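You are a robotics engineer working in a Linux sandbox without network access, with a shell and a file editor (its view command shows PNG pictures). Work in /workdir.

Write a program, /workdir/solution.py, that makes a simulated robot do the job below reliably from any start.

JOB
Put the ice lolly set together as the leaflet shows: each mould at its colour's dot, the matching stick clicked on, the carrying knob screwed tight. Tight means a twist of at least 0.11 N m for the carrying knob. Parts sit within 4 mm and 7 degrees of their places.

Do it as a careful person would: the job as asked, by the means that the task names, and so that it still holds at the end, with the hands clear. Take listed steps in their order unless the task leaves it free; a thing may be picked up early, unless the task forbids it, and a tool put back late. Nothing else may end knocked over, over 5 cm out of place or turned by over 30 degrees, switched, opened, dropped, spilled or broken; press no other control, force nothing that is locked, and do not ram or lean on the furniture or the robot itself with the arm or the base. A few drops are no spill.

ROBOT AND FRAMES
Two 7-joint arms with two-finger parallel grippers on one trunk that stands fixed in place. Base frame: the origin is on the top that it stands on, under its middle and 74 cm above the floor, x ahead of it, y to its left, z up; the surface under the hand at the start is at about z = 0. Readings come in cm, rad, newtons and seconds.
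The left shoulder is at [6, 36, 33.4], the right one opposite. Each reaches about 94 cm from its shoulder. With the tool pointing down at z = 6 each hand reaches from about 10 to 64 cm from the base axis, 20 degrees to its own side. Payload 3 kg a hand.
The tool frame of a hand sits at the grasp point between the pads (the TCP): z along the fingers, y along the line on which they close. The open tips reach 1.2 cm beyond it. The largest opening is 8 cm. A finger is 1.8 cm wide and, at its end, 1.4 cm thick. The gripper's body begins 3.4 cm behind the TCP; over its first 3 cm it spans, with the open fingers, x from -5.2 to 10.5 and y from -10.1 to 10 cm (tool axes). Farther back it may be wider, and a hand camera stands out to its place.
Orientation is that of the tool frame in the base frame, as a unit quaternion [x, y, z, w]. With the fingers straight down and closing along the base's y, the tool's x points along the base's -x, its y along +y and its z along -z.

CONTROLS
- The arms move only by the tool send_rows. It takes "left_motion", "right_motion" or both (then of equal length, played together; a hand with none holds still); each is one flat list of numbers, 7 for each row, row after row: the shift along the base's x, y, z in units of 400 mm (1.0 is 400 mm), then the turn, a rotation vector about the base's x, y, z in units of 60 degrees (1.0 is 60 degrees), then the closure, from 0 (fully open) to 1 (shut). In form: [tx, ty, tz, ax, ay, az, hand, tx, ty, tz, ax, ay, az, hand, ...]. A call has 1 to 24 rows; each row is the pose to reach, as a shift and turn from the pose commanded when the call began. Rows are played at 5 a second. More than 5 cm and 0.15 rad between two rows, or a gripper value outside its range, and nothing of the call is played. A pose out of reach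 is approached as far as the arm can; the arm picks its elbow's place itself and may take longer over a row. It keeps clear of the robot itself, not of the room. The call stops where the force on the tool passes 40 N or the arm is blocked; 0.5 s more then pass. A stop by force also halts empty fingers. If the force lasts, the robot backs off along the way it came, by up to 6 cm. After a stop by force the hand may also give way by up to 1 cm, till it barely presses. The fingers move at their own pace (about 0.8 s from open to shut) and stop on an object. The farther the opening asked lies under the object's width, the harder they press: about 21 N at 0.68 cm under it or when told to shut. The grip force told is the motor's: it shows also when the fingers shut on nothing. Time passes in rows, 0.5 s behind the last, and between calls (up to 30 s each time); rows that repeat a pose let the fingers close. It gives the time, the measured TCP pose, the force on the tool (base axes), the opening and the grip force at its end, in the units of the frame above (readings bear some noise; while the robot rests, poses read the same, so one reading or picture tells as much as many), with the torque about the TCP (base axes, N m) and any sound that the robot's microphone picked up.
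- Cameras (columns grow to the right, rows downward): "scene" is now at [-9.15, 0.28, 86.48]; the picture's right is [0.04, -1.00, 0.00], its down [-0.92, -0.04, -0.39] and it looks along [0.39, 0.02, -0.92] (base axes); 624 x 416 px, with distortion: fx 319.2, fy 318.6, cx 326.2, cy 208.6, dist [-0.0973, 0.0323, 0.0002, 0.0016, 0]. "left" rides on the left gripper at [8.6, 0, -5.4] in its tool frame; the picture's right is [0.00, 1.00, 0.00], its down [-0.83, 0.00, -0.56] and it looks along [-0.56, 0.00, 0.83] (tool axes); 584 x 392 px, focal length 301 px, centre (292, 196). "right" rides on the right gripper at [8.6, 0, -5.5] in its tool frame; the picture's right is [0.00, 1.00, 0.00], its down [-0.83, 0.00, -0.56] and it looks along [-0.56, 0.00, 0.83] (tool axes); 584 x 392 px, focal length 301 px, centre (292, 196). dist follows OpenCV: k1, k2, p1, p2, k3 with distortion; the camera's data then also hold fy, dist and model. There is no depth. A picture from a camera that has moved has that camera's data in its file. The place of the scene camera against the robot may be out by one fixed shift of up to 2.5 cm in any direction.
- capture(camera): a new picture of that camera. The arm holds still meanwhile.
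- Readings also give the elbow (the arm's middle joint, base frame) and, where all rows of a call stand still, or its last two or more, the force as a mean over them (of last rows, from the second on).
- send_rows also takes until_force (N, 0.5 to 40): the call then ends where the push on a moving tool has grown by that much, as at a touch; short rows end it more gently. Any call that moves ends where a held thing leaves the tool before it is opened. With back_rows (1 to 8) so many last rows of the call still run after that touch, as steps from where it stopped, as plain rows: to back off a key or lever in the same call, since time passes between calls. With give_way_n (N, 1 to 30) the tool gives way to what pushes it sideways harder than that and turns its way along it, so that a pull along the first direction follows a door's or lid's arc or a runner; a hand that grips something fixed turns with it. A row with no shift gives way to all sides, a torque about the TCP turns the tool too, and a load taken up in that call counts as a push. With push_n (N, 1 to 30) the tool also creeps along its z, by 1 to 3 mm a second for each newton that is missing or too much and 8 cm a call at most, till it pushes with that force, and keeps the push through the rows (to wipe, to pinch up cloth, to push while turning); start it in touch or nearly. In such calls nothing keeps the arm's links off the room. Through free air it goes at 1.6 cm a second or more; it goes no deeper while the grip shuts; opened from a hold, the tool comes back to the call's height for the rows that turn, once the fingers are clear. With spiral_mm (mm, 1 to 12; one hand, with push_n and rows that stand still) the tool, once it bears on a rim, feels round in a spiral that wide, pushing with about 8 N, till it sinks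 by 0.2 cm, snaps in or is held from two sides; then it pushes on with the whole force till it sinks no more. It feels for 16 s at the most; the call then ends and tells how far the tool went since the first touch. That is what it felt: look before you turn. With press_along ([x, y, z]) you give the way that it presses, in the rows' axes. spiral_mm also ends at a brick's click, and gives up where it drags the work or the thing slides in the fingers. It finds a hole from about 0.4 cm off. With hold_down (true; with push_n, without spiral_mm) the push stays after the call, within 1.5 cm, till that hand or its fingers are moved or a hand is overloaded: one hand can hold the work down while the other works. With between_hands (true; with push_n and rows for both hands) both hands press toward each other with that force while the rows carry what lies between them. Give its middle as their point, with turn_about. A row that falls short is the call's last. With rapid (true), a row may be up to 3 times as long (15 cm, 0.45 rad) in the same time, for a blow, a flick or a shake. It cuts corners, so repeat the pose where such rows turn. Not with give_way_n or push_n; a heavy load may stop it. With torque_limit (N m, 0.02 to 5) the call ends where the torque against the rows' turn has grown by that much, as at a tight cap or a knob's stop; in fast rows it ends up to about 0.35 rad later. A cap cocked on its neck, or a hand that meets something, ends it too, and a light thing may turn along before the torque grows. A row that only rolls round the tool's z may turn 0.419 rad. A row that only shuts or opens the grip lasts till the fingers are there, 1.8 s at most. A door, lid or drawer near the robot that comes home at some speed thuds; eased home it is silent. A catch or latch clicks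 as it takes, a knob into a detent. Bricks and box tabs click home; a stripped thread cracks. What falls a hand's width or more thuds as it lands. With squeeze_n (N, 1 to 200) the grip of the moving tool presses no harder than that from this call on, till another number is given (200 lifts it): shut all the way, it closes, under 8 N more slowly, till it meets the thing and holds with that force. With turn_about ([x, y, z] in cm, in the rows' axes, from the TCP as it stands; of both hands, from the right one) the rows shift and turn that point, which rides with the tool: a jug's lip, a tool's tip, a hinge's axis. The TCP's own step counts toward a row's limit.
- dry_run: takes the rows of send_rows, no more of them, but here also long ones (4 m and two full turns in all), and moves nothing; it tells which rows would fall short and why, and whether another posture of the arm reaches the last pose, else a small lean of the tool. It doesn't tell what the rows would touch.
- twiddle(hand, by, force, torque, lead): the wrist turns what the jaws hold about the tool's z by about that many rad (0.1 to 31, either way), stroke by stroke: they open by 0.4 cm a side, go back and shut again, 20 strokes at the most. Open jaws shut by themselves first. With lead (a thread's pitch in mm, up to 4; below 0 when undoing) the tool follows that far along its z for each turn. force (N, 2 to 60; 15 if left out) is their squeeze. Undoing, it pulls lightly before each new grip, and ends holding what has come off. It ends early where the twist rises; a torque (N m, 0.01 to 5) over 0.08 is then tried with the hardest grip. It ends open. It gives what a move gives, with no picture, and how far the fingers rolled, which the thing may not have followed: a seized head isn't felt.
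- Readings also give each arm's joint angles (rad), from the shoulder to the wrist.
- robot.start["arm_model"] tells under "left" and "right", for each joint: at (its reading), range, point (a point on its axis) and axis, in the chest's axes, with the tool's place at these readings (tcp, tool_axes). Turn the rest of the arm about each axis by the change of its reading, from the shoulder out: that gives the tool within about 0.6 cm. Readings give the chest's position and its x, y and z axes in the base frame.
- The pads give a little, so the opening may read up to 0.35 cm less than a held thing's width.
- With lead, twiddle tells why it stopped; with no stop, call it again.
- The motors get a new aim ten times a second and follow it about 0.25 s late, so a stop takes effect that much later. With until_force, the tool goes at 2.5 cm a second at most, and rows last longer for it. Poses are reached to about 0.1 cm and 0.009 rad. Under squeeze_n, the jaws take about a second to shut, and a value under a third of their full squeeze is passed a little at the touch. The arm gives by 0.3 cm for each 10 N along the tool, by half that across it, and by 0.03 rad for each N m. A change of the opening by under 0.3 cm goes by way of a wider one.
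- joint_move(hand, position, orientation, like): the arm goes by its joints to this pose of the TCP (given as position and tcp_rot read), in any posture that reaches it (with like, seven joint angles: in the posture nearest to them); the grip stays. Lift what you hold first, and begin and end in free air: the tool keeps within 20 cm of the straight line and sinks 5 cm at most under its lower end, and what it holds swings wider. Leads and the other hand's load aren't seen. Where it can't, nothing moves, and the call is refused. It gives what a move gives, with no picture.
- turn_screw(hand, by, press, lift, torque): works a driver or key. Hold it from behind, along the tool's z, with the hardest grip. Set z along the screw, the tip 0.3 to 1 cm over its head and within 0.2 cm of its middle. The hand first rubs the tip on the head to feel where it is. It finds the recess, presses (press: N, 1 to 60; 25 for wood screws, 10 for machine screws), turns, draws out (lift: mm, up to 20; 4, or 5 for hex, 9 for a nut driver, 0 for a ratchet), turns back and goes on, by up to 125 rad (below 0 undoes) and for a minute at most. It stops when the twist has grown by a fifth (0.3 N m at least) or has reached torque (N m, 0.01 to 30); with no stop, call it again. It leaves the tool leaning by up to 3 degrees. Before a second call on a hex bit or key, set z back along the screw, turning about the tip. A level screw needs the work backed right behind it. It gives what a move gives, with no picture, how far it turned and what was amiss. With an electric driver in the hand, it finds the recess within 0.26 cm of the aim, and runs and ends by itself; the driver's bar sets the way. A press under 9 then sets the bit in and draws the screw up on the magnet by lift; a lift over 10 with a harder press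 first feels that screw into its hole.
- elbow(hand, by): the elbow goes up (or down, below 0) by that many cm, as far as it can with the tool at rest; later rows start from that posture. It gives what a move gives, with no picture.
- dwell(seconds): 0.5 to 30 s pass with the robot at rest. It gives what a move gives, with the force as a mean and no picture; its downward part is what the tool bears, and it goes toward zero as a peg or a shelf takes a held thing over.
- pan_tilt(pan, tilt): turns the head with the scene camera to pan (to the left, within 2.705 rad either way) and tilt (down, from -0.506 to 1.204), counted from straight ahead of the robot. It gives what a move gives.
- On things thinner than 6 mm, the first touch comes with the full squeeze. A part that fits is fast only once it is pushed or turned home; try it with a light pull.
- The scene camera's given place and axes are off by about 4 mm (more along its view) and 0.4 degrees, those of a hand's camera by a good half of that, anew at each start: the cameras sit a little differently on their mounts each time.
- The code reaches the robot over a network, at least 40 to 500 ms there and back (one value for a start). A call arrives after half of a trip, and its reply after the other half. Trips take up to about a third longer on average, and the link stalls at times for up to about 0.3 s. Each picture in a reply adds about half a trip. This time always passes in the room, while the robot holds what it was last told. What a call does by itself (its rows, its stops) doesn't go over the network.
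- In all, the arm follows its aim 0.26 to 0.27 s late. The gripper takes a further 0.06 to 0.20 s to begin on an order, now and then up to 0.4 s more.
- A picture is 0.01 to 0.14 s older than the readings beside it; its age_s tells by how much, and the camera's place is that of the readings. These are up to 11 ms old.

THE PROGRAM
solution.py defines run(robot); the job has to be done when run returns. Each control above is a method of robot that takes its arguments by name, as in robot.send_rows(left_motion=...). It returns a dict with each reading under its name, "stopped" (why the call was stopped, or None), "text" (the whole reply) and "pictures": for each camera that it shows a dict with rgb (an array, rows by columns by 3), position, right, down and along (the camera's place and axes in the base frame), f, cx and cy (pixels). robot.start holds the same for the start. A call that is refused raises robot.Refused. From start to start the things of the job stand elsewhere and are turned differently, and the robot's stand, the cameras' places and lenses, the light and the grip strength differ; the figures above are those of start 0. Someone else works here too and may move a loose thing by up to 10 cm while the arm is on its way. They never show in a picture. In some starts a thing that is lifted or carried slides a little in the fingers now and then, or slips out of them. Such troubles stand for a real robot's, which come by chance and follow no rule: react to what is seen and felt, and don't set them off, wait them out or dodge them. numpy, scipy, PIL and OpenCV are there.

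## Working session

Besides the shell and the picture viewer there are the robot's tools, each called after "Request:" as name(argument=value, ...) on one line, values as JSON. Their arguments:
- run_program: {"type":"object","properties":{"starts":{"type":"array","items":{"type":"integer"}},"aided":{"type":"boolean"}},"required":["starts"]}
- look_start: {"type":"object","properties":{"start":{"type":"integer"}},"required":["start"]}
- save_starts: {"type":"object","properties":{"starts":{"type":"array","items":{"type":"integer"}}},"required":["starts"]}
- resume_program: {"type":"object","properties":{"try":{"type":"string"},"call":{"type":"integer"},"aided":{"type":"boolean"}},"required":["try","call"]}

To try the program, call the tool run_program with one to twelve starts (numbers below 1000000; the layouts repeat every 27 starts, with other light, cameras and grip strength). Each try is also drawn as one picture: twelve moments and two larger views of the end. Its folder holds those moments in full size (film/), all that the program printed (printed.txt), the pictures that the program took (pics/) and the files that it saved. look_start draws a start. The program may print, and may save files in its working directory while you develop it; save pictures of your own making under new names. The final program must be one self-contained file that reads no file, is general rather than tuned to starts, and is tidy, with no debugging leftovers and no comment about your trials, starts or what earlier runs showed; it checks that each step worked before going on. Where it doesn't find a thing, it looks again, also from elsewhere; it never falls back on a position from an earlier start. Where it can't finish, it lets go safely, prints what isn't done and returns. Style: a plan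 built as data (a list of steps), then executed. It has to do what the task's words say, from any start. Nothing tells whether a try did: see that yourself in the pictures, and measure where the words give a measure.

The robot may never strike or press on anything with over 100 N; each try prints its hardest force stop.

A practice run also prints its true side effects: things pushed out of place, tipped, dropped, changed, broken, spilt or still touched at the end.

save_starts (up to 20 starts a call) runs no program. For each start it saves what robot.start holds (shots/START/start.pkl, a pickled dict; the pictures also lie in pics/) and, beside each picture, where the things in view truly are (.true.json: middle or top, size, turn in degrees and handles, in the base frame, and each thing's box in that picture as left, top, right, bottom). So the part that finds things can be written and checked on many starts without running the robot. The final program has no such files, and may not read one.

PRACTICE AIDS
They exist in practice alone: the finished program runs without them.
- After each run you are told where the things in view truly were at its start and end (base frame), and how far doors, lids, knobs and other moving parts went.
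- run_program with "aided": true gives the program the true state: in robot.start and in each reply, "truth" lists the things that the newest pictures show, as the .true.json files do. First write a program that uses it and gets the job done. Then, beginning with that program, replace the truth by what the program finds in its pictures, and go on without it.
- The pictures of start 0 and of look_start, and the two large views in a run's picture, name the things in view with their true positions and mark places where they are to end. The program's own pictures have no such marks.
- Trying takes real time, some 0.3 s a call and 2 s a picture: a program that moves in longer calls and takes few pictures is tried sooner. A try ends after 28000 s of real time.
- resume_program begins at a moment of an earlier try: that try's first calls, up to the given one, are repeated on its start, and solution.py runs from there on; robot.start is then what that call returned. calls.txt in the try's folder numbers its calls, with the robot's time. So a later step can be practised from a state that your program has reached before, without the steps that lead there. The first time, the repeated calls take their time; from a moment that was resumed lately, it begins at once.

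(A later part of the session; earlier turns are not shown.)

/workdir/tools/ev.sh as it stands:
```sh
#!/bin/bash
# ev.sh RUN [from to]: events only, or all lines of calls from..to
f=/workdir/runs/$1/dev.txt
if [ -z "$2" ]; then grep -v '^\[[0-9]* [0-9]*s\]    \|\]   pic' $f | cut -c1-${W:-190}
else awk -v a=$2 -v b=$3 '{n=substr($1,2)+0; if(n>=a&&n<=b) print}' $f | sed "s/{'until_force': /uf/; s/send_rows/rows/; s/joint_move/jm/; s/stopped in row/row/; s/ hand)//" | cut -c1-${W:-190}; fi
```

```bash
cd /workdir && tools/ev.sh 025_start19 70 84; echo; tools/ev.sh 025_start19 112 125; echo; tools/ev.sh 025_start22 74 88
```

```text
[70 164s]    rows right [25.73 -4.01  8.25] o 2.5 F [0.1, 0.1, 0.4] Tz -0.03 uf5} row 14 (right: FORCE   
[71 165s]    rows right [25.72 -4.02  8.25] o 3.89 F [0.3, -0.6, -0.6] Tz -0.01     
[72 167s]    rows right [25.69 -3.99 13.35] o 3.89 F [-0.8, -0.1, -0.4] Tz -0.02     
[73 167s]   pic 19 right
[73 167s] sits_right orange mould True off [0. 0. 0.] ERR [-0.02  0.01 -0.  ] tilt 0/1 yaw 0 (0.1s)
[73 167s] pick red mould cost 1.8 right z3.6 w2.5 p15 s0.0 k15 q[ 0.88  0.59  0.39  1.91  0.08  0.51 -0.61] out[-0.   -0.    0.25] (0.8s)
[74 169s]    rows right [25.7  -3.99 13.34] o 4.49 F [0.0, -0.2, -0.3] Tz 0.0     
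[75 172s]    jm right [24.68 27.71 12.89] o 4.49 F [-0.5, 0.5, 0.0] Tz 0.0     
[76 172s]   pic 20 right
[76 172s] refit red mould 0.98 moved [ 0.05 -0.23  0.02 -0.    0.   -0.01] ERR [-0.01 -0.17  0.03] tilt 0/0 yaw -1 (0.1s)
[76 172s] confirm red mould ERR [-0.01 -0.17  0.03] tilt 0/0 yaw -1 (0.1s)
[77 174s]    rows right [24.77 27.54 12.93] o 4.49 F [-0.5, -0.1, -0.1] Tz -0.01     
[78 177s]    rows right [24.02 28.72  8.09] o 4.49 F [0.9, 0.0, 1.3] Tz 0.0 uf3.0}    
[79 178s]    rows right [24.1  28.69  8.05] o 2.78 F [1.1, 1.1, 0.6] Tz -0.43     
[80 179s]    rows right [23.88 28.7   8.27] o 2.61 F [-0.4, -1.0, -2.5] Tz -0.32 uf10}    
[81 182s]    rows right [23.92 28.75 12.13] o 2.51 F [0.6, -0.1, -0.5] Tz 0.03 uf10}    
[82 184s]    rows right [23.86 28.76 16.11] o 2.51 F [0.1, -1.1, -0.5] Tz -0.03 uf10}    
[83 184s]   pic 21 right
[83 184s] inspect red mould 0.83 held [ 0.66 -0.18  3.54] z[-0.28  0.05 -0.96] ERR [-0.08  0.13 -0.07] tilt 4/5 yaw 1 (0.3s)
[84 187s]    jm right [31.73 13.36 19.99] o 2.51 F [-0.4, -0.6, -0.7] Tz 0.01     

[112 243s]    rows right [17.34  0.95 13.16] o 3.84 F [-0.2, 0.3, 0.9] Tz 0.0     
[113 243s]   pic 27 right
[113 243s] sits_right purple mould True off [0. 0. 0.] ERR [-0.11 -0.03 -0.  ] tilt 0/0 yaw 0 (0.1s)
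[113 243s] pick blue mould cost 2.9 right z4.1 w2.5 p0 s0.5 k30 q[ 1.11  0.96  0.14  1.13  0.35  1.17 -3.37] out[-0.    0.    0.25] (0.7s)
[114 246s]    rows right [17.34  0.96 13.16] o 5.07 F [1.3, -0.9, -0.3] Tz -0.04     
[115 248s]    jm right [27.96 18.61 11.75] o 5.07 F [-0.4, -0.8, 0.1] Tz 0.0     
[116 250s]    jm right [26.53 36.39 13.07] o 5.07 F [0.8, 0.2, 0.1] Tz -0.01     
[117 250s]   pic 28 right
[117 250s] refit blue mould 1.0 moved [-1.12 -0.19 -0.02  0.    0.    0.09] ERR [0.04 0.07 0.01] tilt 0/0 yaw -0 (0.1s)
[117 250s] confirm blue mould ERR [0.04 0.07 0.01] tilt 0/0 yaw -0 (0.1s)
[118 252s]    rows right [25.37 36.43 13.13] o 5.07 F [0.2, 0.8, -0.6] Tz 0.01     
[119 255s]    rows right [23.19 36.49  8.58] o 5.07 F [-0.2, 0.8, -0.5] Tz 0.0 uf3.0}    
[120 256s]    rows right [23.27 36.58  8.77] o 2.96 F [0.8, -1.2, 2.2] Tz 0.51     
[121 257s]    rows right [23.3  36.46  8.78] o 2.93 F [0.8, 0.7, 0.6] Tz 0.51 uf10}    
[122 260s]    rows right [23.26 36.6  12.55] o 2.59 F [-0.6, -0.1, -0.3] Tz -0.02 uf10}    
[123 262s]    rows right [23.3  36.58 16.55] o 2.59 F [0.3, 0.4, 0.9] Tz 0.0 uf10}    
[124 262s]   pic 29 right
[124 262s] inspect blue mould 0.84 held [-0.13  1.04  4.53] z[-0.04 -0.29 -0.95] ERR [ 0.   -0.09 -0.07] tilt 9/9 yaw -1 (0.4s)
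[125 267s]    jm right [25.33 24.15 29.1 ] o 2.59 F [-0.3, 0.2, -0.5] Tz 0.01     

[74 156s]    rows left [21.63  2.43 13.43] o 3.92 F [0.5, 0.0, -0.4] Tz 0.02     
[75 156s]   pic 19 left
[75 156s] sits_right orange mould True off [0. 0. 0.] ERR [ 0.12  0.13 -0.  ] tilt 0/0 yaw 0 (0.1s)
[75 156s] pick red mould cost 2.6 right z3.6 w2.5 p15 s0.0 k15 q[ 1.19  0.79  0.05  1.37  0.09  1.26 -3.23] out[-0.   -0.    0.25] (1.0s)
[76 158s]    rows right [ 43.28 -35.99  64.38] o 4.47 F [-0.5, 0.3, 0.3] Tz 0.0     
[77 161s]    jm left [43.25 35.99 64.36] o 3.92 F [0.0, 0.6, -0.5] Tz 0.02     
[77 161s] route 2 (2.1s)
[78 166s]    jm right [48.65  1.64 69.79] o 4.47 F [-0.4, -0.1, -0.1] Tz 0.02     
[79 170s]    jm right [26.8  28.08 12.89] o 4.47 F [0.2, 0.7, -0.9] Tz -0.02     
[80 170s]   pic 20 right
[80 170s] refit red mould 1.0 moved [ 0.06  0.06  0.05 -0.    0.   -0.  ] ERR [-0.    0.11  0.04] tilt 0/0 yaw 0 (0.1s)
[80 170s] confirm red mould ERR [-0.    0.11  0.04] tilt 0/0 yaw 0 (0.1s)
[81 172s]    rows right [26.96 28.25 12.91] o 4.47 F [0.1, 0.6, -0.4] Tz -0.01     
[82 175s]    rows right [25.83 27.05  8.14] o 4.47 F [-0.3, -0.8, -0.2] Tz 0.01 uf3.0}    
[83 176s]    rows right [25.9  27.04  8.16] o 2.83 F [2.7, 0.1, 1.1] Tz 0.4     
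[84 177s]    rows right [25.84 27.04  8.26] o 2.69 F [1.4, 0.8, -3.9] Tz 0.33 uf10}    
[85 179s]    rows right [25.89 27.08 12.16] o 2.54 F [0.2, 0.0, 0.0] Tz 0.0 uf10}    
[86 182s]    rows right [25.92 27.09 16.11] o 2.54 F [-0.2, 0.2, -0.8] Tz 0.02 uf10}    
[87 182s]   pic 21 right
[87 182s] inspect red mould 0.87 held [0.6 0.2 3.7] z[-0.26 -0.06 -0.96] ERR [-0.09 -0.13 -0.01] tilt 4/4 yaw -1 (0.4s)
[88 186s]    jm right [18.52  5.19 27.16] o 2.54 F [-0.4, 0.3, -0.8] Tz -0.01     
```

```bash
cd /workdir && tools/ev.sh 025_start17 405 450 | cut -c1-170; echo ...; tools/ev.sh 025_start17 485 506| cut -c1-170
```

```text
[405 870s]   pic 84 right
[405 870s] refit knob 0.68 moved [-0.16  0.17 -0.23  0.   -0.    0.07] ERR [-0.04  0.1  -0.07] tilt 0/0 yaw -47 (0.1s)
[405 870s] confirm knob ERR [-0.04  0.1  -0.07] tilt 0/0 yaw -47 (0.1s)
[406 873s]    rows right [16.1  18.44 14.37] o 4.54 F [-0.5, 0.5, 0.0] Tz -0.01     
[407 876s]    rows right [14.88 19.07  9.42] o 4.54 F [-0.5, 0.8, 0.3] Tz 0.01 uf3.0}    
[408 877s]    rows right [14.87 19.07  9.42] o 3.06 F [0.3, 0.2, 0.0] Tz 0.02     
[409 878s]    rows right [14.84 19.06  9.71] o 3.06 F [-0.2, 0.3, 0.1] Tz 0.02 uf10}    
[410 880s]    rows right [14.78 19.05 13.44] o 3.05 F [-0.1, -0.3, -0.6] Tz -0.01 uf10}    
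[411 883s]    rows right [14.89 19.08 17.51] o 3.05 F [-0.1, 0.3, 0.2] Tz 0.04 uf10}    
[412 883s]   pic 85 right
[412 883s] inspect knob 0.65 held [1.37 0.06 3.77] z[-0.26 -0.01 -0.97] ERR [ 0.18 -0.11  0.31] tilt 0/0 yaw -47 (2.1s)
[413 887s]    jm right [26.    5.9  29.14] o 3.05 F [0.2, 0.2, -0.1] Tz 0.0     
[414 889s]    jm right [26.48 -6.43 22.97] o 3.05 F [0.8, -0.1, -0.5] Tz 0.0     
[415 889s]   pic 86 right
[415 889s] inspect knob 0.59 held [1.37 0.06 3.77] z[-0.26 -0.01 -0.97] ERR [ 0.24 -0.09  0.27] tilt 0/0 yaw -48 (0.1s)
[415 889s] find_seat [26.92 -6.51 11.  ] ERR [ 0.02 -0.11  0.  ] tilt 0/0 yaw 0 (0.1s)
[416 890s]    rows right [26.61 -6.42 22.98] o 3.05 F [0.3, -0.5, -0.6] Tz -0.01     
[417 895s]    rows right [26.51 -6.94 16.2 ] o 3.05 F [1.3, -0.5, 0.0] Tz 0.02 uf4.5}    
[418 897s]    rows right [26.5  -6.94 15.72] o 3.05 F [0.3, -1.0, -0.3] Tz -0.01 uf2.5} row 5 (right: FORCE   
[419 898s]    rows right [26.47 -6.95 16.21] o 3.05 F [-0.2, 0.3, 0.5] Tz 0.0     
[420 899s]    rows right [26.47 -6.38 16.14] o 3.05 F [-1.0, 0.1, -0.6] Tz 0.0 uf4.5}    
[421 901s]    rows right [26.61 -6.44 15.73] o 3.05 F [-0.4, 0.1, 0.1] Tz 0.02 uf2.5} row 5 (right: FORCE   
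[422 902s]    rows right [26.41 -6.53 16.32] o 3.05 F [0.2, 0.1, -0.7] Tz 0.0 uf4.5}    
[423 904s]    rows right [26.46 -6.43 15.73] o 3.05 F [0.2, -0.2, 0.6] Tz 0.05 uf2.5} row 6 (right: FORCE   
[424 905s]    rows right [26.75 -6.36 16.17] o 3.05 F [0.5, 0.0, 0.7] Tz -0.02 uf4.5}    
[425 907s]    rows right [26.72 -6.42 15.29] o 3.05 F [-1.5, -1.7, 0.0] Tz -0.01 uf2.5} row 8 (right: FORCE   
[426 908s]    rows right [26.73 -6.43 15.28] o 3.05 F [-0.7, -1.3, 0.2] Tz 0.0 uf4} row 2 (right: FORCE   
[427 911s]    rows right [26.88 -6.2  15.29] o 3.05 F [-0.1, 0.5, -4.3] Tz -0.01     
[428 913s]    rows right [26.87 -6.2  15.28] o 4.54 F [0.1, 0.3, -0.4] Tz -0.02     
[429 914s]    rows right [27.62 -7.22 20.12] o 4.54 F [0.5, 0.3, 0.0] Tz -0.02     
[430 914s]   pic 87 right
[430 914s] sits_right knob True off [0. 0. 0.] ERR [ 0.02 -0.11  0.  ] tilt 0/0 yaw -2 (0.1s)
[431 917s]    rows left [43.22 35.96 64.34] o 4.55 F [-0.9, -0.2, -0.7] Tz -0.03     
[432 920s]    jm right [ 43.22 -36.02  64.35] o 4.54 F [0.7, 0.2, 0.1] Tz 0.0     
[433 923s]    jm left [26.9  -6.56 20.53] o 4.55 F [-1.0, -0.4, -0.2] Tz -0.02     
[434 923s]   pic 88 left
[435 925s]    rows left [26.98 -6.49 20.54] o 4.55 F [0.2, -0.6, -0.1] Tz 0.0     
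[436 928s]    rows left [27.4  -6.49 15.58] o 4.55 F [-0.3, 0.5, 0.7] Tz -0.02 uf3.0}    
[437 929s]    rows left [27.39 -6.49 15.54] o 3.07 F [0.1, 2.0, 0.4] Tz 0.01     
[438 930s]    rows left [27.39 -6.51 15.54] o 3.07 F [-1.0, 6.6, 8.2] Tz -0.07     
[439 934s]    rows left [27.67 -6.39 15.43] o 3.07 F [-1.3, 6.6, 10.8] Tz 0.02 {'torque_limit': 0.2}    
[440 936s]    rows left [27.68 -6.34 15.41] o 4.57 F [0.2, -0.2, 0.8] Tz -0.04     
[441 940s]    rows left [27.35 -6.5  15.08] o 4.57 F [0.1, 0.8, 0.5] Tz -0.01     
[442 941s]    rows left [27.35 -6.51 15.4 ] o 4.57 F [-0.5, 0.7, -0.8] Tz 0.01 uf3.0}    
[443 943s]    rows left [27.37 -6.59 15.44] o 3.06 F [-1.7, -2.2, 2.2] Tz 0.0     
[444 944s]    rows left [27.35 -6.63 15.42] o 3.06 F [0.9, -4.2, 5.7] Tz -0.01     
[445 948s]    rows left [27.29 -6.76 15.41] o 3.06 F [-5.1, -5.3, 10.3] Tz 0.02 {'torque_limit': 0.2}    
[446 950s]    rows left [27.28 -6.78 15.4 ] o 4.57 F [-0.5, -0.4, 0.1] Tz 0.01     
[447 953s]    rows left [27.43 -6.5  15.02] o 4.57 F [0.1, 0.5, -0.4] Tz -0.01     
[448 954s]    rows left [27.34 -6.38 15.29] o 4.57 F [0.3, 0.1, -0.1] Tz 0.0 uf3.0}    
[449 956s]    rows left [27.36 -6.41 15.37] o 3.05 F [1.3, -3.2, 0.5] Tz 0.01     
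[450 957s]    rows left [27.37 -6.43 15.37] o 3.04 F [-0.5, 1.3, 8.3] Tz -0.01     
...
[485 1033s]    rows left [27.35 -6.47 14.89] o 3.08 F [0.6, 0.1, 0.0] Tz 0.0     
[486 1034s]    rows left [27.35 -6.48 14.89] o 3.08 F [-1.6, 4.5, 10.0] Tz 0.0     
[487 1035s]    rows left [27.35 -6.47 14.82] o 3.07 F [-1.2, 0.2, -1.5] Tz 0.17 {'torque_limit': 0.2} row 3 (left: the torque grew by the amount asked; the commanded pose
[488 1036s]    rows left [27.35 -6.47 14.82] o 4.56 F [0.7, -0.8, -0.3] Tz -0.03     
[489 1038s]    rows left [27.31 -6.57 19.83] o 4.56 F [-0.5, 0.0, 0.1] Tz 0.02     
[490 1039s]    rows left [27.31 -6.57 19.82] o 0.0 F [-0.3, 0.2, -0.8] Tz -0.03     
[491 1041s]    rows left [27.39 -6.57 17.87] o 0.0 F [0.2, -0.7, -0.4] Tz 0.0 uf3.0}    
[492 1043s]    rows left [27.29 -6.45 16.66] o 0.0 F [-0.4, 0.3, 1.7] Tz 0.0 uf3.0} row 8 (left: FORCE   
[493 1044s]    rows left [27.53 -6.61 21.61] o 0.0 F [0.1, 0.2, 0.2] Tz -0.03     
[493 1044s] press_on_top knob z 10.31 (0.0s)
[494 1046s]    rows left [27.52 -6.62 21.61] o 8.0 F [0.5, 0.9, 0.4] Tz 0.01     
[495 1049s]    jm left [ 26.89 -22.54  19.35] o 8.0 F [0.5, 0.7, 0.0] Tz -0.01     
[496 1052s]    jm left [ 25.81 -33.77  13.01] o 8.0 F [0.4, 0.0, 0.4] Tz 0.03     
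[497 1055s]    rows left [ 25.93 -33.87   8.93] o 8.0 F [0.3, -1.0, -0.4] Tz -0.04 uf3.0}    
[498 1057s]    rows left [ 25.91 -33.87   8.18] o 8.0 F [-0.6, 0.0, 0.3] Tz -0.03 uf3.0} row 5 (left: FORCE   
[499 1062s]    rows left [ 29.57 -34.17   8.17] o 8.0 F [-4.9, 1.7, 13.9] Tz 0.09 {'push_n': 12.0}    
[500 1064s]    rows left [ 29.75 -34.03  12.29] o 8.0 F [0.2, -0.1, -0.6] Tz 0.01     
[501 1068s]    jm left [42.82 -4.75 55.85] o 8.0 F [0.3, 0.5, 0.6] Tz 0.03     
[502 1070s]    jm left [43.23 36.04 64.37] o 8.0 F [-0.9, -1.3, 0.3] Tz -0.02     
[503 1072s]    jm left [49.58 42.83 35.1 ] o 8.0 F [-0.3, 0.3, 0.5] Tz -0.03     
[504 1072s]   pic 89 left
[505 1074s]    jm left [31.8  46.01 32.9 ] o 8.0 F [-0.2, 0.3, 0.1] Tz 0.04     
[506 1074s]   pic 90 left
```

```bash
cd /workdir && tools/ev.sh 025_start1 214 240 | cut -c1-170; echo; tools/ev.sh 025_start13 232 244 | cut -c1-170; echo; tools/ev.sh 025_start22 143 154 | cut -c1-170;  echo; tools/ev.sh 025_start19 415 438 | cut -c1-170
```

```text
[214 443s]    jm right [ 43.24 -35.99  64.41] o 3.9 F [0.3, -0.2, 0.2] Tz -0.05     
[214 443s] route 2 (2.4s)
[215 448s]    jm left [58.11 10.57 52.14] o 7.97 F [0.1, -0.2, 0.7] Tz 0.0     
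[216 450s]    jm left [ 44.62 -25.7   30.87] o 7.97 F [-0.3, -0.1, -0.5] Tz 0.0     
[217 452s]    jm left [ 55.81 -24.82  12.62] o 7.97 F [-0.1, -0.6, -0.1] Tz 0.02     
[218 452s]   pic 59 left
[218 452s] refit yellow stick 0.91 moved [ 0.07 -0.05 -0.03 -0.02 -0.01 -0.01] ERR [ 0.01 -0.   -0.07] tilt 120/119 yaw -2 (0.1s)
[218 452s] pick yellow stick cost 8.2 left z0.8 w1.0 p90 s0.9 k30 q[ 1.4   1.33 -0.86  1.    0.57  0.74  1.8 ] out[0. 0. 0.] (15.9s)
[218 452s] clearing yellow stick worth 8.2 by None [] (0.0s)
[219 471s]    rows left [ 55.8  -24.84  12.63] o 3.53 F [0.0, -0.1, 0.6] Tz 0.0     
[220 472s]    jm left [ 48.36 -24.17  22.04] o 3.53 F [-0.2, -1.0, 0.9] Tz -0.04     
[221 474s]    jm left [ 61.11 -22.93  35.36] o 3.53 F [-1.0, -0.4, 0.2] Tz 0.01     
[222 477s]    jm left [ 58.86 -28.94   9.64] o 3.53 F [0.1, -0.9, -0.3] Tz 0.0     
[223 477s]   pic 60 left
[223 477s] refit yellow stick 0.62 moved [ 0.17  0.15 -0.07  0.07 -0.03  0.02] ERR [ 0.11  0.2  -0.1 ] tilt 120/119 yaw 8 (0.1s)
[223 477s] confirm yellow stick ERR [-0.03  0.08 -0.  ] tilt 120/119 yaw 3 (0.4s)
[224 479s]    rows left [ 58.78 -29.14   9.63] o 3.53 F [-0.4, 0.1, -0.1] Tz 0.01     
[225 482s]    rows left [ 61.31 -29.28   5.29] o 3.53 F [-0.5, 0.9, 0.4] Tz 0.01 uf3.0}    
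[226 483s]    rows left [ 61.3  -29.35   5.39] o 0.3 F [0.4, -0.6, 2.4] Tz -0.02     
[227 484s]    rows left [ 61.31 -29.34   5.39] o 0.3 F [-0.5, -0.2, 2.8] Tz -0.03 uf10}    
[228 486s]    rows left [ 61.3  -29.29   7.86] o 0.3 F [0.2, 0.7, -0.4] Tz -0.02 uf10}    
[229 486s]   pic 61 left
[229 486s] inspect yellow stick 0.25 held [-0.03 -0.8   3.12] z[0. 1. 0.] ERR [-0.18  0.32 -0.11] tilt 115/116 yaw 3 (2.2s)
[229 486s] route 6 (6.9s)
[230 497s]    jm left [ 59.55 -30.2   10.13] o 0.3 F [0.3, 0.1, -0.6] Tz 0.03     
[231 499s]    jm left [ 59.45 -36.53  43.57] o 0.3 F [0.1, -0.8, 0.4] Tz 0.02     
[232 500s]    jm left [ 53.9  -39.96  44.24] o 0.3 F [-0.5, 0.2, -0.2] Tz -0.01     
[233 502s]    jm left [ 61.55 -11.59  37.17] o 0.3 F [-0.1, 0.4, 0.1] Tz 0.02     
[234 505s]    jm left [38.02 -4.01 20.01] o 0.3 F [0.8, -0.2, 0.6] Tz -0.02     
[235 506s]    jm left [38.02 -4.03 14.98] o 0.3 F [-0.4, 0.0, 0.6] Tz -0.02     
[236 510s]    rows left [38.04 -4.02  5.89] o 0.3 F [0.4, -0.7, 0.9] Tz 0.0 uf2.0} row 17 (left: FORCE   
[237 512s]    rows left [38.04 -4.02  5.88] o 2.79 F [0.1, 0.7, 0.5] Tz 0.02     
[238 514s]    rows left [38.01 -4.02 10.86] o 2.79 F [0.1, 0.1, -0.5] Tz 0.01     
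[238 514s] put_down left [38.01 -4.02 10.86] (7.5s)
[238 514s] PRINT Trying to click the yellow stick on: it is not in the fingers as it should be.
[239 516s]    jm left [37.03 -4.28 16.02] o 2.79 F [0.2, 0.1, 0.5] Tz -0.03     
[240 516s]   pic 62 left

[232 469s]    rows left [43.27 36.   64.36] o 2.24 F [0.2, 0.1, -0.3] Tz 0.0     
[233 472s]    jm right [ 43.33 -36.03  64.32] o 3.9 F [-0.3, -0.2, 0.1] Tz -0.01     
[234 475s]    jm left [53.45 -8.22 47.29] o 2.24 F [0.0, -0.2, -0.6] Tz -0.01     
[235 477s]    jm left [ 23.26 -35.54   6.87] o 2.24 F [-0.6, 0.9, 0.2] Tz -0.01     
[236 477s]   pic 55 left
[236 477s] refit orange stick 0.83 moved [-0.29  0.17 -0.1   0.03  0.   -0.01] ERR [-0.37  0.2  -0.14] tilt 67/68 yaw 1 (0.1s)
[236 477s] confirm orange stick ERR [-0.07  0.08 -0.02] tilt 68/68 yaw 4 (0.4s)
[237 478s]    rows left [ 23.32 -35.52   6.96] o 2.24 F [-0.2, 0.1, 0.2] Tz 0.01     
[238 481s]    rows left [ 21.56 -34.73   2.36] o 2.24 F [-0.7, 0.0, 0.4] Tz 0.01 uf3.0}    
[239 482s]    rows left [ 21.65 -34.62   2.35] o 0.41 F [1.0, 4.7, 1.4] Tz -0.36     
[240 483s]    rows left [ 21.65 -34.61   2.36] o 0.4 F [0.3, 4.9, 1.8] Tz -0.36 uf10}    
[241 485s]    rows left [ 21.99 -34.5    3.6 ] o 0.26 F [2.6, 2.4, 0.7] Tz -0.24 uf10} row 4 (left: FORCE   
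[242 486s]    rows left [ 21.9  -34.52   3.58] o 2.26 F [-0.1, 0.6, 0.7] Tz -0.02     
[243 488s]    rows left [ 23.66 -35.52   8.21] o 2.26 F [0.4, -1.1, 0.6] Tz 0.0     
[243 488s] PRINT Trying to click the orange stick on: it did not come away.
[244 490s]    jm left [53.51 -7.9  48.72] o 2.26 F [0.1, 0.2, -0.2] Tz 0.0     

[143 283s]    rows right [22.74 -4.54  8.73] o 5.02 F [-0.4, -1.0, -0.1] Tz 0.02     
[144 285s]    rows right [24.14 -5.76 13.43] o 5.02 F [0.7, 0.0, -0.2] Tz 0.0     
[145 285s]   pic 31 right
[145 285s] sits_right blue mould True off [0. 0. 0.] ERR [ 0.09 -0.05 -0.  ] tilt 0/0 yaw 0 (0.1s)
[145 285s] pick green mould cost 1.6 right z3.6 w2.5 p15 s0.0 k0 q[ 1.29  0.6  -0.16  1.71  0.    1.08 -0.35] out[-0.    0.    0.25] (0.7s)
[146 287s]    rows right [24.14 -5.75 13.41] o 3.9 F [0.3, -0.3, 0.1] Tz 0.03     
[147 289s]    jm right [28.28  9.21 14.53] o 3.9 F [-0.7, -0.4, 0.5] Tz 0.01     
[148 292s]    jm right [32.76 19.95 12.94] o 3.9 F [0.5, 0.1, -0.2] Tz 0.01     
[149 292s]   pic 32 right
[149 292s] refit green mould 0.44 moved [-0.78 -0.82 -0.04  0.    0.    0.3 ] ERR [ 0.61  0.03 -0.01] tilt 0/0 yaw 24 (0.1s)
[149 292s] confirm green mould ERR [ 0.61  0.03 -0.01] tilt 0/0 yaw 24 (0.1s)
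[150 294s]    rows right [31.62 19.13 12.98] o 3.9 F [-0.4, 0.8, -0.5] Tz -0.02     
[151 296s]    rows right [31.8  18.27  9.68] o 3.94 F [0.1, -0.4, 1.3] Tz 0.05 uf3.0} row 6 (right: FORCE   
[152 297s]    rows right [31.8  18.28  9.69] o 3.94 F [1.0, 0.4, 0.1] Tz -0.02     
[153 299s]    rows right [31.62 19.48 14.52] o 3.94 F [0.1, -0.2, -0.1] Tz 0.03     
[153 299s] PRINT Trying to set the green mould at its dot: the fingers did not get all the way in.
[153 299s] pick green mould cost 1.9 left z3.6 w2.5 p15 s0.0 k0 q[ 0.76 -0.13 -0.08  2.81 -0.27  0.68 -0.43] out[-0.   -0.    0.25] (0.7s)
[154 300s]    rows left [43.24 36.   64.37] o 3.92 F [-0.1, -0.2, 0.0] Tz 0.03     

[415 924s]    rows right [31.31  4.36 10.69] o 1.16 F [-0.7, -1.5, 15.1] Tz 0.0 uf14}  HEARD snap  
[416 926s]    rows right [31.29  4.34 10.71] o 2.55 F [-1.5, -0.5, 0.3] Tz -0.01     
[417 928s]    rows right [31.2   4.24 15.16] o 2.55 F [0.5, -0.2, 0.1] Tz -0.01     
[417 928s] pick knob cost 2.1 right z4.9 w3.1 p15 s0.5 k0 q[ 0.36  0.81  1.03  2.02 -0.68  0.53 -0.58] out[ 0.02 -0.03  0.25] (11.5s)
[418 941s]    rows right [31.2   4.24 15.14] o 4.44 F [-1.0, 0.4, 1.0] Tz 0.0     
[419 943s]    jm right [23.44 13.35 32.86] o 4.44 F [0.0, -1.1, 0.9] Tz 0.02     
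[420 946s]    jm right [16.39 26.94 15.21] o 4.44 F [0.9, -0.2, -0.7] Tz 0.02     
[421 946s]   pic 89 right
[421 946s] refit knob 0.49 moved [-0.03 -0.09 -0.19 -0.03 -0.02 -0.01] ERR [ 0.14 -0.05 -0.11] tilt 5/7 yaw -42 (0.1s)
[421 946s] confirm knob ERR [ 0.14 -0.05 -0.11] tilt 5/7 yaw -42 (0.1s)
[422 947s]    rows right [16.19 27.11 15.14] o 4.44 F [0.1, 0.2, -0.1] Tz 0.02     
[423 950s]    rows right [15.08 28.33 10.47] o 4.44 F [0.7, 0.6, 0.0] Tz -0.02 uf3.0}    
[424 952s]    rows right [15.1  28.32 10.47] o 3.04 F [0.7, -0.4, 0.3] Tz -0.02     
[425 953s]    rows right [15.1  28.36 10.77] o 3.04 F [-0.4, 0.3, -0.3] Tz 0.0 uf10}    
[426 956s]    rows right [15.42 27.87 14.42] o 3.04 F [-0.4, 0.1, -0.9] Tz 0.02 uf10}    
[427 958s]    rows right [15.64 27.58 18.46] o 3.04 F [1.1, -0.1, -0.7] Tz -0.02 uf10}    
[428 958s]   pic 90 right
[428 958s] inspect knob 0.43 held [1.1 0.  4.8] z[-0.26  0.   -0.97] ERR [ 0.07 -0.03 -0.13] tilt 5/7 yaw -42 (1.8s)
[429 964s]    jm right [46.62 -8.61 36.61] o 3.04 F [0.6, 0.8, -0.4] Tz 0.06     
[430 966s]    jm right [ 42.09 -48.    15.  ] o 3.04 F [0.4, 0.1, -1.0] Tz 0.0     
[431 970s]    rows right [ 42.07 -47.95   9.92] o 3.04 F [0.4, -0.1, 0.8] Tz 0.02 uf2.0} row 10 (right: FORCE   
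[432 972s]    rows right [ 42.06 -47.95   9.91] o 5.53 F [0.9, 0.0, 0.1] Tz -0.03     
[433 973s]    rows right [ 41.95 -48.    14.87] o 5.53 F [-1.1, 0.3, 0.4] Tz 0.0     
[433 973s] put_down right [ 41.95 -48.    14.87] (0.6s)
[433 973s] PRINT Trying to start the carrying knob on its stud: it is not in the fingers as it should be.
[434 976s]    jm right [ 42.42 -48.12  18.31] o 5.53 F [0.7, 0.1, 0.1] Tz 0.0     
[435 976s]   pic 91 right
[436 978s]    jm right [ 43.26 -39.46  14.27] o 5.53 F [0.3, 0.5, -0.4] Tz 0.0     
[437 978s]   pic 92 right
[437 978s] refit knob 0.2 moved [-0.06  0.   -0.01 -0.01 -0.    0.01] ERR [-1.91  0.36  3.82] tilt 150/84 yaw 77 (0.1s)
[437 978s] PRINT Trying to start the carrying knob on its stud: the knob is not where it was.
[438 983s]    jm right [ 43.24 -36.02  64.4 ] o 5.53 F [0.1, -0.5, 0.0] Tz -0.01     
```

```bash
cd /workdir && W=330 tools/ev.sh 025_start22 236 276 | sed 's/array//g; s/it found no way there; nothing moved//; s/\[ *0. *, -0.6, -*0. *,  1.9,  0. ,  1.6, *-*0. *\]/REST/' | cut -c1-200
```

```text
[236 463s]    rows right [ 23.86 -54.96   8.72] o 1.68 F [0.2, -0.2, 0.1] Tz 0.0     
[237 466s]    rows right [ 23.58 -57.29   4.38] o 1.68 F [-0.4, 0.1, 0.4] Tz 0.01 uf3.0}    
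[238 467s]    rows right [ 23.58 -57.29   4.38] o 0.26 F [0.9, -0.2, 0.1] Tz 0.0     
[239 468s]    rows right [ 23.57 -57.29   4.38] o 0.26 F [0.2, -0.2, -0.4] Tz 0.03 uf10}    
[240 470s]    rows right [ 23.59 -57.53   6.91] o 0.26 F [0.1, 0.4, 0.6] Tz 0.0 uf10}    
[241 472s]    rows right [ 23.66 -57.43   9.88] o 0.26 F [-0.5, 0.2, -0.4] Tz 0.01 uf10}    
[242 472s]   pic 48 right
[242 472s] inspect orange stick 0.9 held [1.75 0.02 0.62] z[ 1.    0.   -0.01] ERR [-0.02 -0.23 -0.03] tilt 120/119 yaw -0 (0.2s)
[242 472s] passing z3.3 w1.2 p15 s0.0 k0 (1.6s)
[243 475s]    rows left [43.28 36.02 64.37] o 2.65 F [0.2, 1.3, 0.0] Tz 0.01     
[244 477s]    jm right [ 23.91 -55.    14.26] o 0.26 F [0.0, 0.6, -0.3] Tz 0.0     
[245 477s] REFUSED jm  right [ 0.87  0.14 -1.01  2.8   1.66  0.27 -0.14] from [([ 0. , -0.6,  0. ,  1.9,  0. ,  1.6,  0. ]), ([ 1.34,  0.31, -1.43,  2.89,  2.31, -0.3 , -0.77])]
[245 477s] route 4 (18.7s)
[246 497s]    jm right [ 34.9  -52.65  12.54] o 0.26 F [-0.2, 0.3, 0.1] Tz -0.02     
[247 498s]    jm right [ 46.32 -29.77  19.32] o 0.26 F [0.9, -1.0, -0.6] Tz 0.03     
[248 498s] REFUSED jm  right [ 0.55 -0.25 -0.71  2.76  0.83  0.66  0.61] from [(REST), ([ 1.65,  0.07, -1.13,  2.57,  2.06, -0.37, -0.14])]
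[248 498s] route 4 (7.9s)
[249 508s]    jm right [ 40.71 -28.73  19.95] o 0.26 F [0.2, 0.0, -0.5] Tz 0.02     
[250 508s] REFUSED jm  right [ 1.16 -0.22 -0.35  2.65  1.69  0.07  0.37] from [([ 0. , -0.6,  0. ,  1.9,  0. ,  1.6,  0. ]), ([ 1.24, -0.1 , -0.78,  2.54,  2.54, -0.47, -0.68])]
[251 510s]    jm right [ 48.44 -27.56  28.75] o 0.26 F [-0.5, 0.5, -0.2] Tz 0.01     
[252 510s] REFUSED jm  right [ 0.33 -0.69  0.06  2.68  1.3   0.76  0.05] from [([ 0. , -0.6,  0. ,  1.9,  0. ,  1.6,  0. ]), ([ 1.13, -0.28, -0.69,  2.45,  2.32, -0.43, -1.04])]
[253 514s]    jm right [ 47.42 -48.14  75.55] o 0.26 F [-0.1, -0.5, 0.0] Tz -0.03     
[254 514s] REFUSED jm  right [ 0.   -0.6   0.    1.9   1.5   0.63  0.06] from [(REST), ([ 0.06, -0.6 , -0.03,  1.91,  2.24, -0.45, -0.98])]
[254 514s] route 3 (2.8s)
[255 518s]    jm right [ 54.87 -31.4   39.02] o 0.26 F [0.0, 0.2, 0.2] Tz 0.01     
[256 518s] REFUSED jm  right [-0.37 -0.36  0.35  2.52  1.09  1.6   0.79] from [(REST), ([ 0.45, -0.25, -0.02,  2.42,  1.84, -0.44, -0.79])]
[256 518s] PRINT Trying to click the orange stick on: no way for the right arm.
[257 518s] REFUSED jm  right [ 0.31 -0.06 -0.11  2.7  -0.01  0.5  -2.93] from [(REST), ([ 0.45, -0.25, -0.02,  2.42,  1.84, -0.44, -0.79])]
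[258 521s]    jm right [ 50.94 -39.98  39.42] o 0.26 F [-0.2, 0.4, 0.7] Tz 0.02     
[259 521s] REFUSED jm  right [ 0.33 -0.78  0.3   2.73  0.83  0.21 -1.94] from [([ 0. , -0.6,  0. ,  1.9,  0. ,  1.6,  0. ]), ([ 0.24, -0.38,  0.05,  2.55,  1.82, -0.47, -0.98])]
[259 521s] route 5 (3.6s)
[260 526s]    jm right [ 44.19 -46.9   25.64] o 0.26 F [-0.7, 0.7, 0.4] Tz 0.05     
[261 526s] REFUSED jm  right [ 0.28 -0.08 -0.15  2.78  1.41 -0.17 -1.93] from [(REST), ([ 0.17, -0.23, -0.01,  2.78,  1.67, -0.46, -1.06])]
[261 526s] route 3 (3.9s)
[262 526s] REFUSED jm  right [-0.28 -0.89  0.58  2.47  2.12  0.43 -0.32] from [(REST), ([ 0.17, -0.23, -0.01,  2.78,  1.67, -0.46, -1.06])]
[263 526s] REFUSED jm  right [-0.08 -0.55  0.37  2.66  0.19  0.09 -1.33] from [(REST), ([ 0.17, -0.23, -0.01,  2.78,  1.67, -0.46, -1.06])]
[264 534s]    jm right [ 44.22 -35.67  39.82] o 0.26 F [-0.1, 0.1, 0.0] Tz 0.0     
[265 534s] REFUSED jm  right [-0.26 -0.43  0.58  2.53  1.61 -0.11 -1.62] from [(REST), ([ 0.2 , -0.7 ,  0.06,  2.66,  2.4 , -0.26, -1.38])]
[265 534s] PRINT Trying to click the orange stick on: no way for the right arm.
[266 534s] REFUSED jm  right [ 0.14 -0.51  0.06  2.71  0.95  0.24 -0.85] from [(REST), ([ 0.2 , -0.7 ,  0.06,  2.66,  2.4 , -0.26, -1.38])]
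[266 534s] route 4 (7.3s)
[267 544s]    jm right [38.45 10.98 25.04] o 0.26 F [0.0, -0.2, 0.0] Tz 0.02     
[268 547s]    jm right [ 47.85 -31.91  42.74] o 0.26 F [0.1, -0.1, -0.3] Tz -0.05     
[269 549s]    jm right [ 46.47 -31.83  14.29] o 0.26 F [0.3, -0.3, 0.1] Tz 0.0     
[270 551s]    jm right [ 50.01 -24.07  15.02] o 0.26 F [0.9, -0.5, -0.5] Tz 0.0     
[271 551s]   pic 49 right
[271 551s] inspect orange stick 0.87 held [1.74 0.02 0.63] z[ 1.   -0.   -0.01] ERR [ 0.02  0.13 -0.11] tilt 89/89 yaw 26 (0.2s)
[271 551s] passing z3.3 w1.2 p15 s0.0 k0 (1.4s)
[272 554s]    rows left [43.29 36.   64.36] o 2.65 F [-0.9, 0.6, 0.3] Tz -0.01     
[273 556s]    jm right [ 49.96 -24.05  26.95] o 0.26 F [-0.3, 0.5, 0.2] Tz 0.01     
[274 556s] REFUSED jm  right [ 1.01 -0.05  0.04  2.59  0.01  0.02 -3.1 ] from [([ 0. , -0.6,  0. ,  1.9,  0. ,  1.6,  0. ]), ([ 0.2 , -0.19,  0.07,  2.46,  0.01,  0.87, -0.79])]
[275 560s]    jm right [ 36.6  -10.29  44.22] o 0.26 F [-0.3, -0.2, -0.7] Tz 0.01     
[276 562s]    jm right [33.08 10.46 25.55] o 0.26 F [0.6, -0.4, 0.0] Tz 0.03     
```

```bash
cd /workdir && W=330 tools/ev.sh 025_start26 240 260 | sed 's/array//g; s/it found no way there; nothing moved//' | cut -c1-250;  W=330 tools/ev.sh 025_start8 243 261 | sed 's/array//g; s/it found no way there; nothing moved//' | cut -c1-250
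```

```text
[240 498s]   pic 47 right
[240 498s] inspect orange stick 0.86 held [1.8  0.   0.48] z[ 1.    0.   -0.01] ERR [-0.   -0.13  0.02] tilt 121/120 yaw -1 (0.2s)
[240 498s] passing z3.3 w1.2 p15 s0.0 k0 (1.8s)
[241 502s]    rows left [43.23 36.04 64.31] o 2.63 F [-0.6, -0.1, 0.4] Tz 0.0     
[242 503s]    jm right [ 30.21 -55.05  14.24] o 0.26 F [-0.6, 0.4, -0.1] Tz 0.01     
[243 506s]    jm right [ 49.69 -23.9   16.34] o 0.26 F [0.2, 1.1, -0.5] Tz -0.01     
[244 506s] REFUSED jm  right [ 1.27 -0.05 -0.15  2.54  0.55  0.13 -3.05] from [([ 0.01, -0.6 , -0.  ,  1.9 ,  0.  ,  1.59, -0.  ]), ([ 1.06,  0.07, -0.53,  2.69,  1.18, -0.15, -1.7 ])]
[245 508s]    jm right [ 44.5  -20.65  20.85] o 0.26 F [0.3, -0.6, -0.7] Tz 0.01     
[246 508s] REFUSED jm  right [ 0.92 -0.2  -0.22  2.75  0.17  0.07 -1.81] from [([ 0.01, -0.6 , -0.  ,  1.9 ,  0.  ,  1.59, -0.  ]), ([ 1.22, -0.18, -0.55,  2.75,  1.59, -0.24, -2.05])]
[247 510s]    jm right [ 42.1  -21.64  25.05] o 0.26 F [1.1, 0.2, -0.1] Tz -0.03     
[248 510s] REFUSED jm  right [ 1.27 -0.05 -0.15  2.54  0.55  0.13 -3.05] from [([ 0.01, -0.6 , -0.  ,  1.9 ,  0.  ,  1.59, -0.  ]), ([ 1.36, -0.37, -0.67,  2.66,  2.07, -0.43, -2.62])]
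[249 510s] REFUSED jm  right [ 0.38 -0.51  0.33  2.56  0.64  0.34 -2.14] from [([ 0.01, -0.6 , -0.  ,  1.9 ,  0.  ,  1.59, -0.  ]), ([ 1.36, -0.37, -0.67,  2.66,  2.07, -0.43, -2.62])]
[250 514s]    jm right [ 46.51 -50.52  78.7 ] o 0.26 F [-0.5, 0.1, -0.6] Tz -0.01     
[251 514s] REFUSED jm  right [ 0.64 -0.32 -0.08  2.22  1.31 -0.15 -2.84] from [([ 0.01, -0.6 , -0.  ,  1.9 ,  0.  ,  1.59, -0.  ]), ([ 0.  , -0.6 , -0.  ,  1.9 ,  2.07, -0.42, -2.62])]
[252 514s] REFUSED jm  right [-0.12 -0.42  0.43  2.02  0.77  0.27 -2.17] from [([ 0.01, -0.6 , -0.  ,  1.9 ,  0.  ,  1.59, -0.  ]), ([ 0.  , -0.6 , -0.  ,  1.9 ,  2.07, -0.42, -2.62])]
[252 514s] PRINT Trying to click the orange stick on: no way for the right arm.
[253 514s] REFUSED jm  right [-0.14 -0.38 -0.01  2.28  1.03  0.12 -1.98] from [([ 0.01, -0.6 , -0.  ,  1.9 ,  0.  ,  1.59, -0.  ]), ([ 0.  , -0.6 , -0.  ,  1.9 ,  2.07, -0.42, -2.62])]
[253 514s] route 6 (2.2s)
[254 519s]    jm right [ 41.89 -48.7   78.42] o 0.26 F [0.9, 0.6, -0.5] Tz 0.01     
[255 521s]    jm right [ 55.57 -45.93  82.74] o 0.26 F [0.3, -1.1, -0.5] Tz -0.01     
[256 521s] REFUSED jm  right [-0.41 -0.1   0.57  1.2   0.46  0.2  -0.86] from [([ 0.  , -0.6 , -0.  ,  1.91,  0.  ,  1.59, -0.  ]), ([ 0.28, -0.34, -0.09,  1.71,  1.65, -0.52, -2.12])]
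[257 521s] REFUSED jm  right [ 0.1  -0.83  0.23  1.87  0.78  1.12 -1.97] from [([ 0.  , -0.6 , -0.  ,  1.91,  0.  ,  1.59, -0.  ]), ([ 0.28, -0.34, -0.09,  1.71,  1.65, -0.52, -2.12])]
[257 521s] route 3 (8.8s)
[258 532s]    jm right [ 46.75 -10.79  79.59] o 0.26 F [-0.4, 0.4, 0.0] Tz -0.03     
[259 535s]    jm right [ 49.45 -27.42  22.62] o 0.26 F [-0.1, 0.5, -0.5] Tz 0.01     
[260 538s]    jm right [ 46.02 -47.93  15.05] o 0.26 F [-0.4, 0.5, -0.7] Tz -0.01     
[243 477s]    rows right [ 25.27 -61.95   9.48] o 0.26 F [-0.2, 0.1, 0.2] Tz -0.03 uf10}    
[244 477s]   pic 51 right
[244 477s] inspect red stick None held [-1.88  0.   -0.51] z[-0.97  0.   -0.26] ERR [ 0.03  0.06 -0.17] tilt 120/118 yaw -0 (0.1s)
[244 477s] passing z3.3 w1.2 p0 s0.0 k0 (2.0s)
[245 480s]    rows left [43.22 36.04 64.35] o 2.65 F [-0.6, 0.1, 0.0] Tz 0.0     
[246 480s] REFUSED jm  right [ 1.39  0.43 -1.45  2.76 -1.39  0.53  0.09] from [([ 0. , -0.6, -0. ,  1.9,  0. ,  1.6,  0. ]), ([ 0.88,  1.11, -1.44,  2.71, -1.97, -0.32,  0.63])]
[246 480s] route 3 (18.6s)
[247 502s]    jm right [ 40.87 -52.27  20.35] o 0.26 F [0.4, -0.9, 0.4] Tz -0.02     
[248 502s] REFUSED jm  right [ 1.25 -0.16 -1.16  2.4  -0.84  1.36 -0.8 ] from [([ 0. , -0.6, -0. ,  1.9,  0. ,  1.6, -0. ]), ([ 1.51,  1.  , -1.89,  2.83, -1.58, -0.29,  0.07])]
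[248 502s] route 3 (4.4s)
[249 502s] REFUSED jm  right [ 1.42  0.49 -1.53  2.44  0.32  1.45 -1.82] from [([ 0. , -0.6, -0. ,  1.9,  0. ,  1.6, -0. ]), ([ 1.51,  1.  , -1.89,  2.83, -1.58, -0.29,  0.07])]
[249 502s] route 3 (2.2s)
[250 510s]    jm right [ 43.37 -43.15  20.68] o 0.26 F [-0.6, -0.5, -0.7] Tz 0.04     
[251 510s] REFUSED jm  right [ 0.86  0.09 -1.12  2.6  -0.59  0.6  -1.38] from [([ 0. , -0.6, -0. ,  1.9,  0. ,  1.6, -0. ]), ([ 1.76,  0.57, -2.14,  2.79, -1.75, -0.32, -0.53])]
[252 510s] REFUSED jm  right [ 0.88 -0.01 -1.07  2.35 -1.75 -0.32 -0.53] from [([ 0. , -0.6, -0. ,  1.9,  0. ,  1.6, -0. ]), ([ 1.76,  0.57, -2.14,  2.79, -1.75, -0.32, -0.53])]
[253 514s]    jm right [ 56.45 -37.47  33.7 ] o 0.26 F [-0.7, -0.5, -0.6] Tz 0.06     
[254 514s] REFUSED jm  right [ 1.36 -0.5  -1.    2.17 -0.94  1.59 -1.19] from [([ 0. , -0.6, -0. ,  1.9,  0. ,  1.6, -0. ]), ([ 1.62,  1.13, -1.91,  2.29, -2.08, -0.45, -0.14])]
[254 514s] PRINT Trying to click the red stick on: no way for the right arm.
[254 514s] route 3 (7.0s)
[255 525s]    jm right [40.92 13.66 41.26] o 0.26 F [-0.3, 0.6, 0.2] Tz -0.02     
[256 525s] REFUSED jm  right [ 1.69  0.44 -0.84  1.57 -1.22  0.43 -0.13] from [([ 0. , -0.6, -0. ,  1.9,  0. ,  1.6, -0. ]), ([ 2.47, -0.04, -1.65,  1.99, -2.35, -0.19, -0.15])]
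[256 525s] route 4 (12.5s)
[257 541s]    jm right [56.95  8.55 51.78] o 0.26 F [-0.1, 0.3, -0.3] Tz 0.03     
[258 541s] REFUSED jm  right [ 0.54  0.39  0.54  1.86 -0.59 -0.05 -0.47] from [([ 0. , -0.6, -0. ,  1.9,  0. ,  1.6,  0. ]), ([ 1.85,  0.16, -1.26,  1.72, -2.55, -0.06, -0.91])]
[258 541s] route 3 (2.6s)
[259 545s]    jm right [22.46 14.71 33.28] o 0.26 F [0.9, 0.7, 0.4] Tz 0.01     
[260 548s]    jm right [44.98 25.4  41.54] o 0.26 F [0.1, 0.2, -0.8] Tz -0.04     
[261 552s]    jm right [53.3  24.16 13.86] o 0.26 F [0.0, 0.0, -0.6] Tz -0.04     
```

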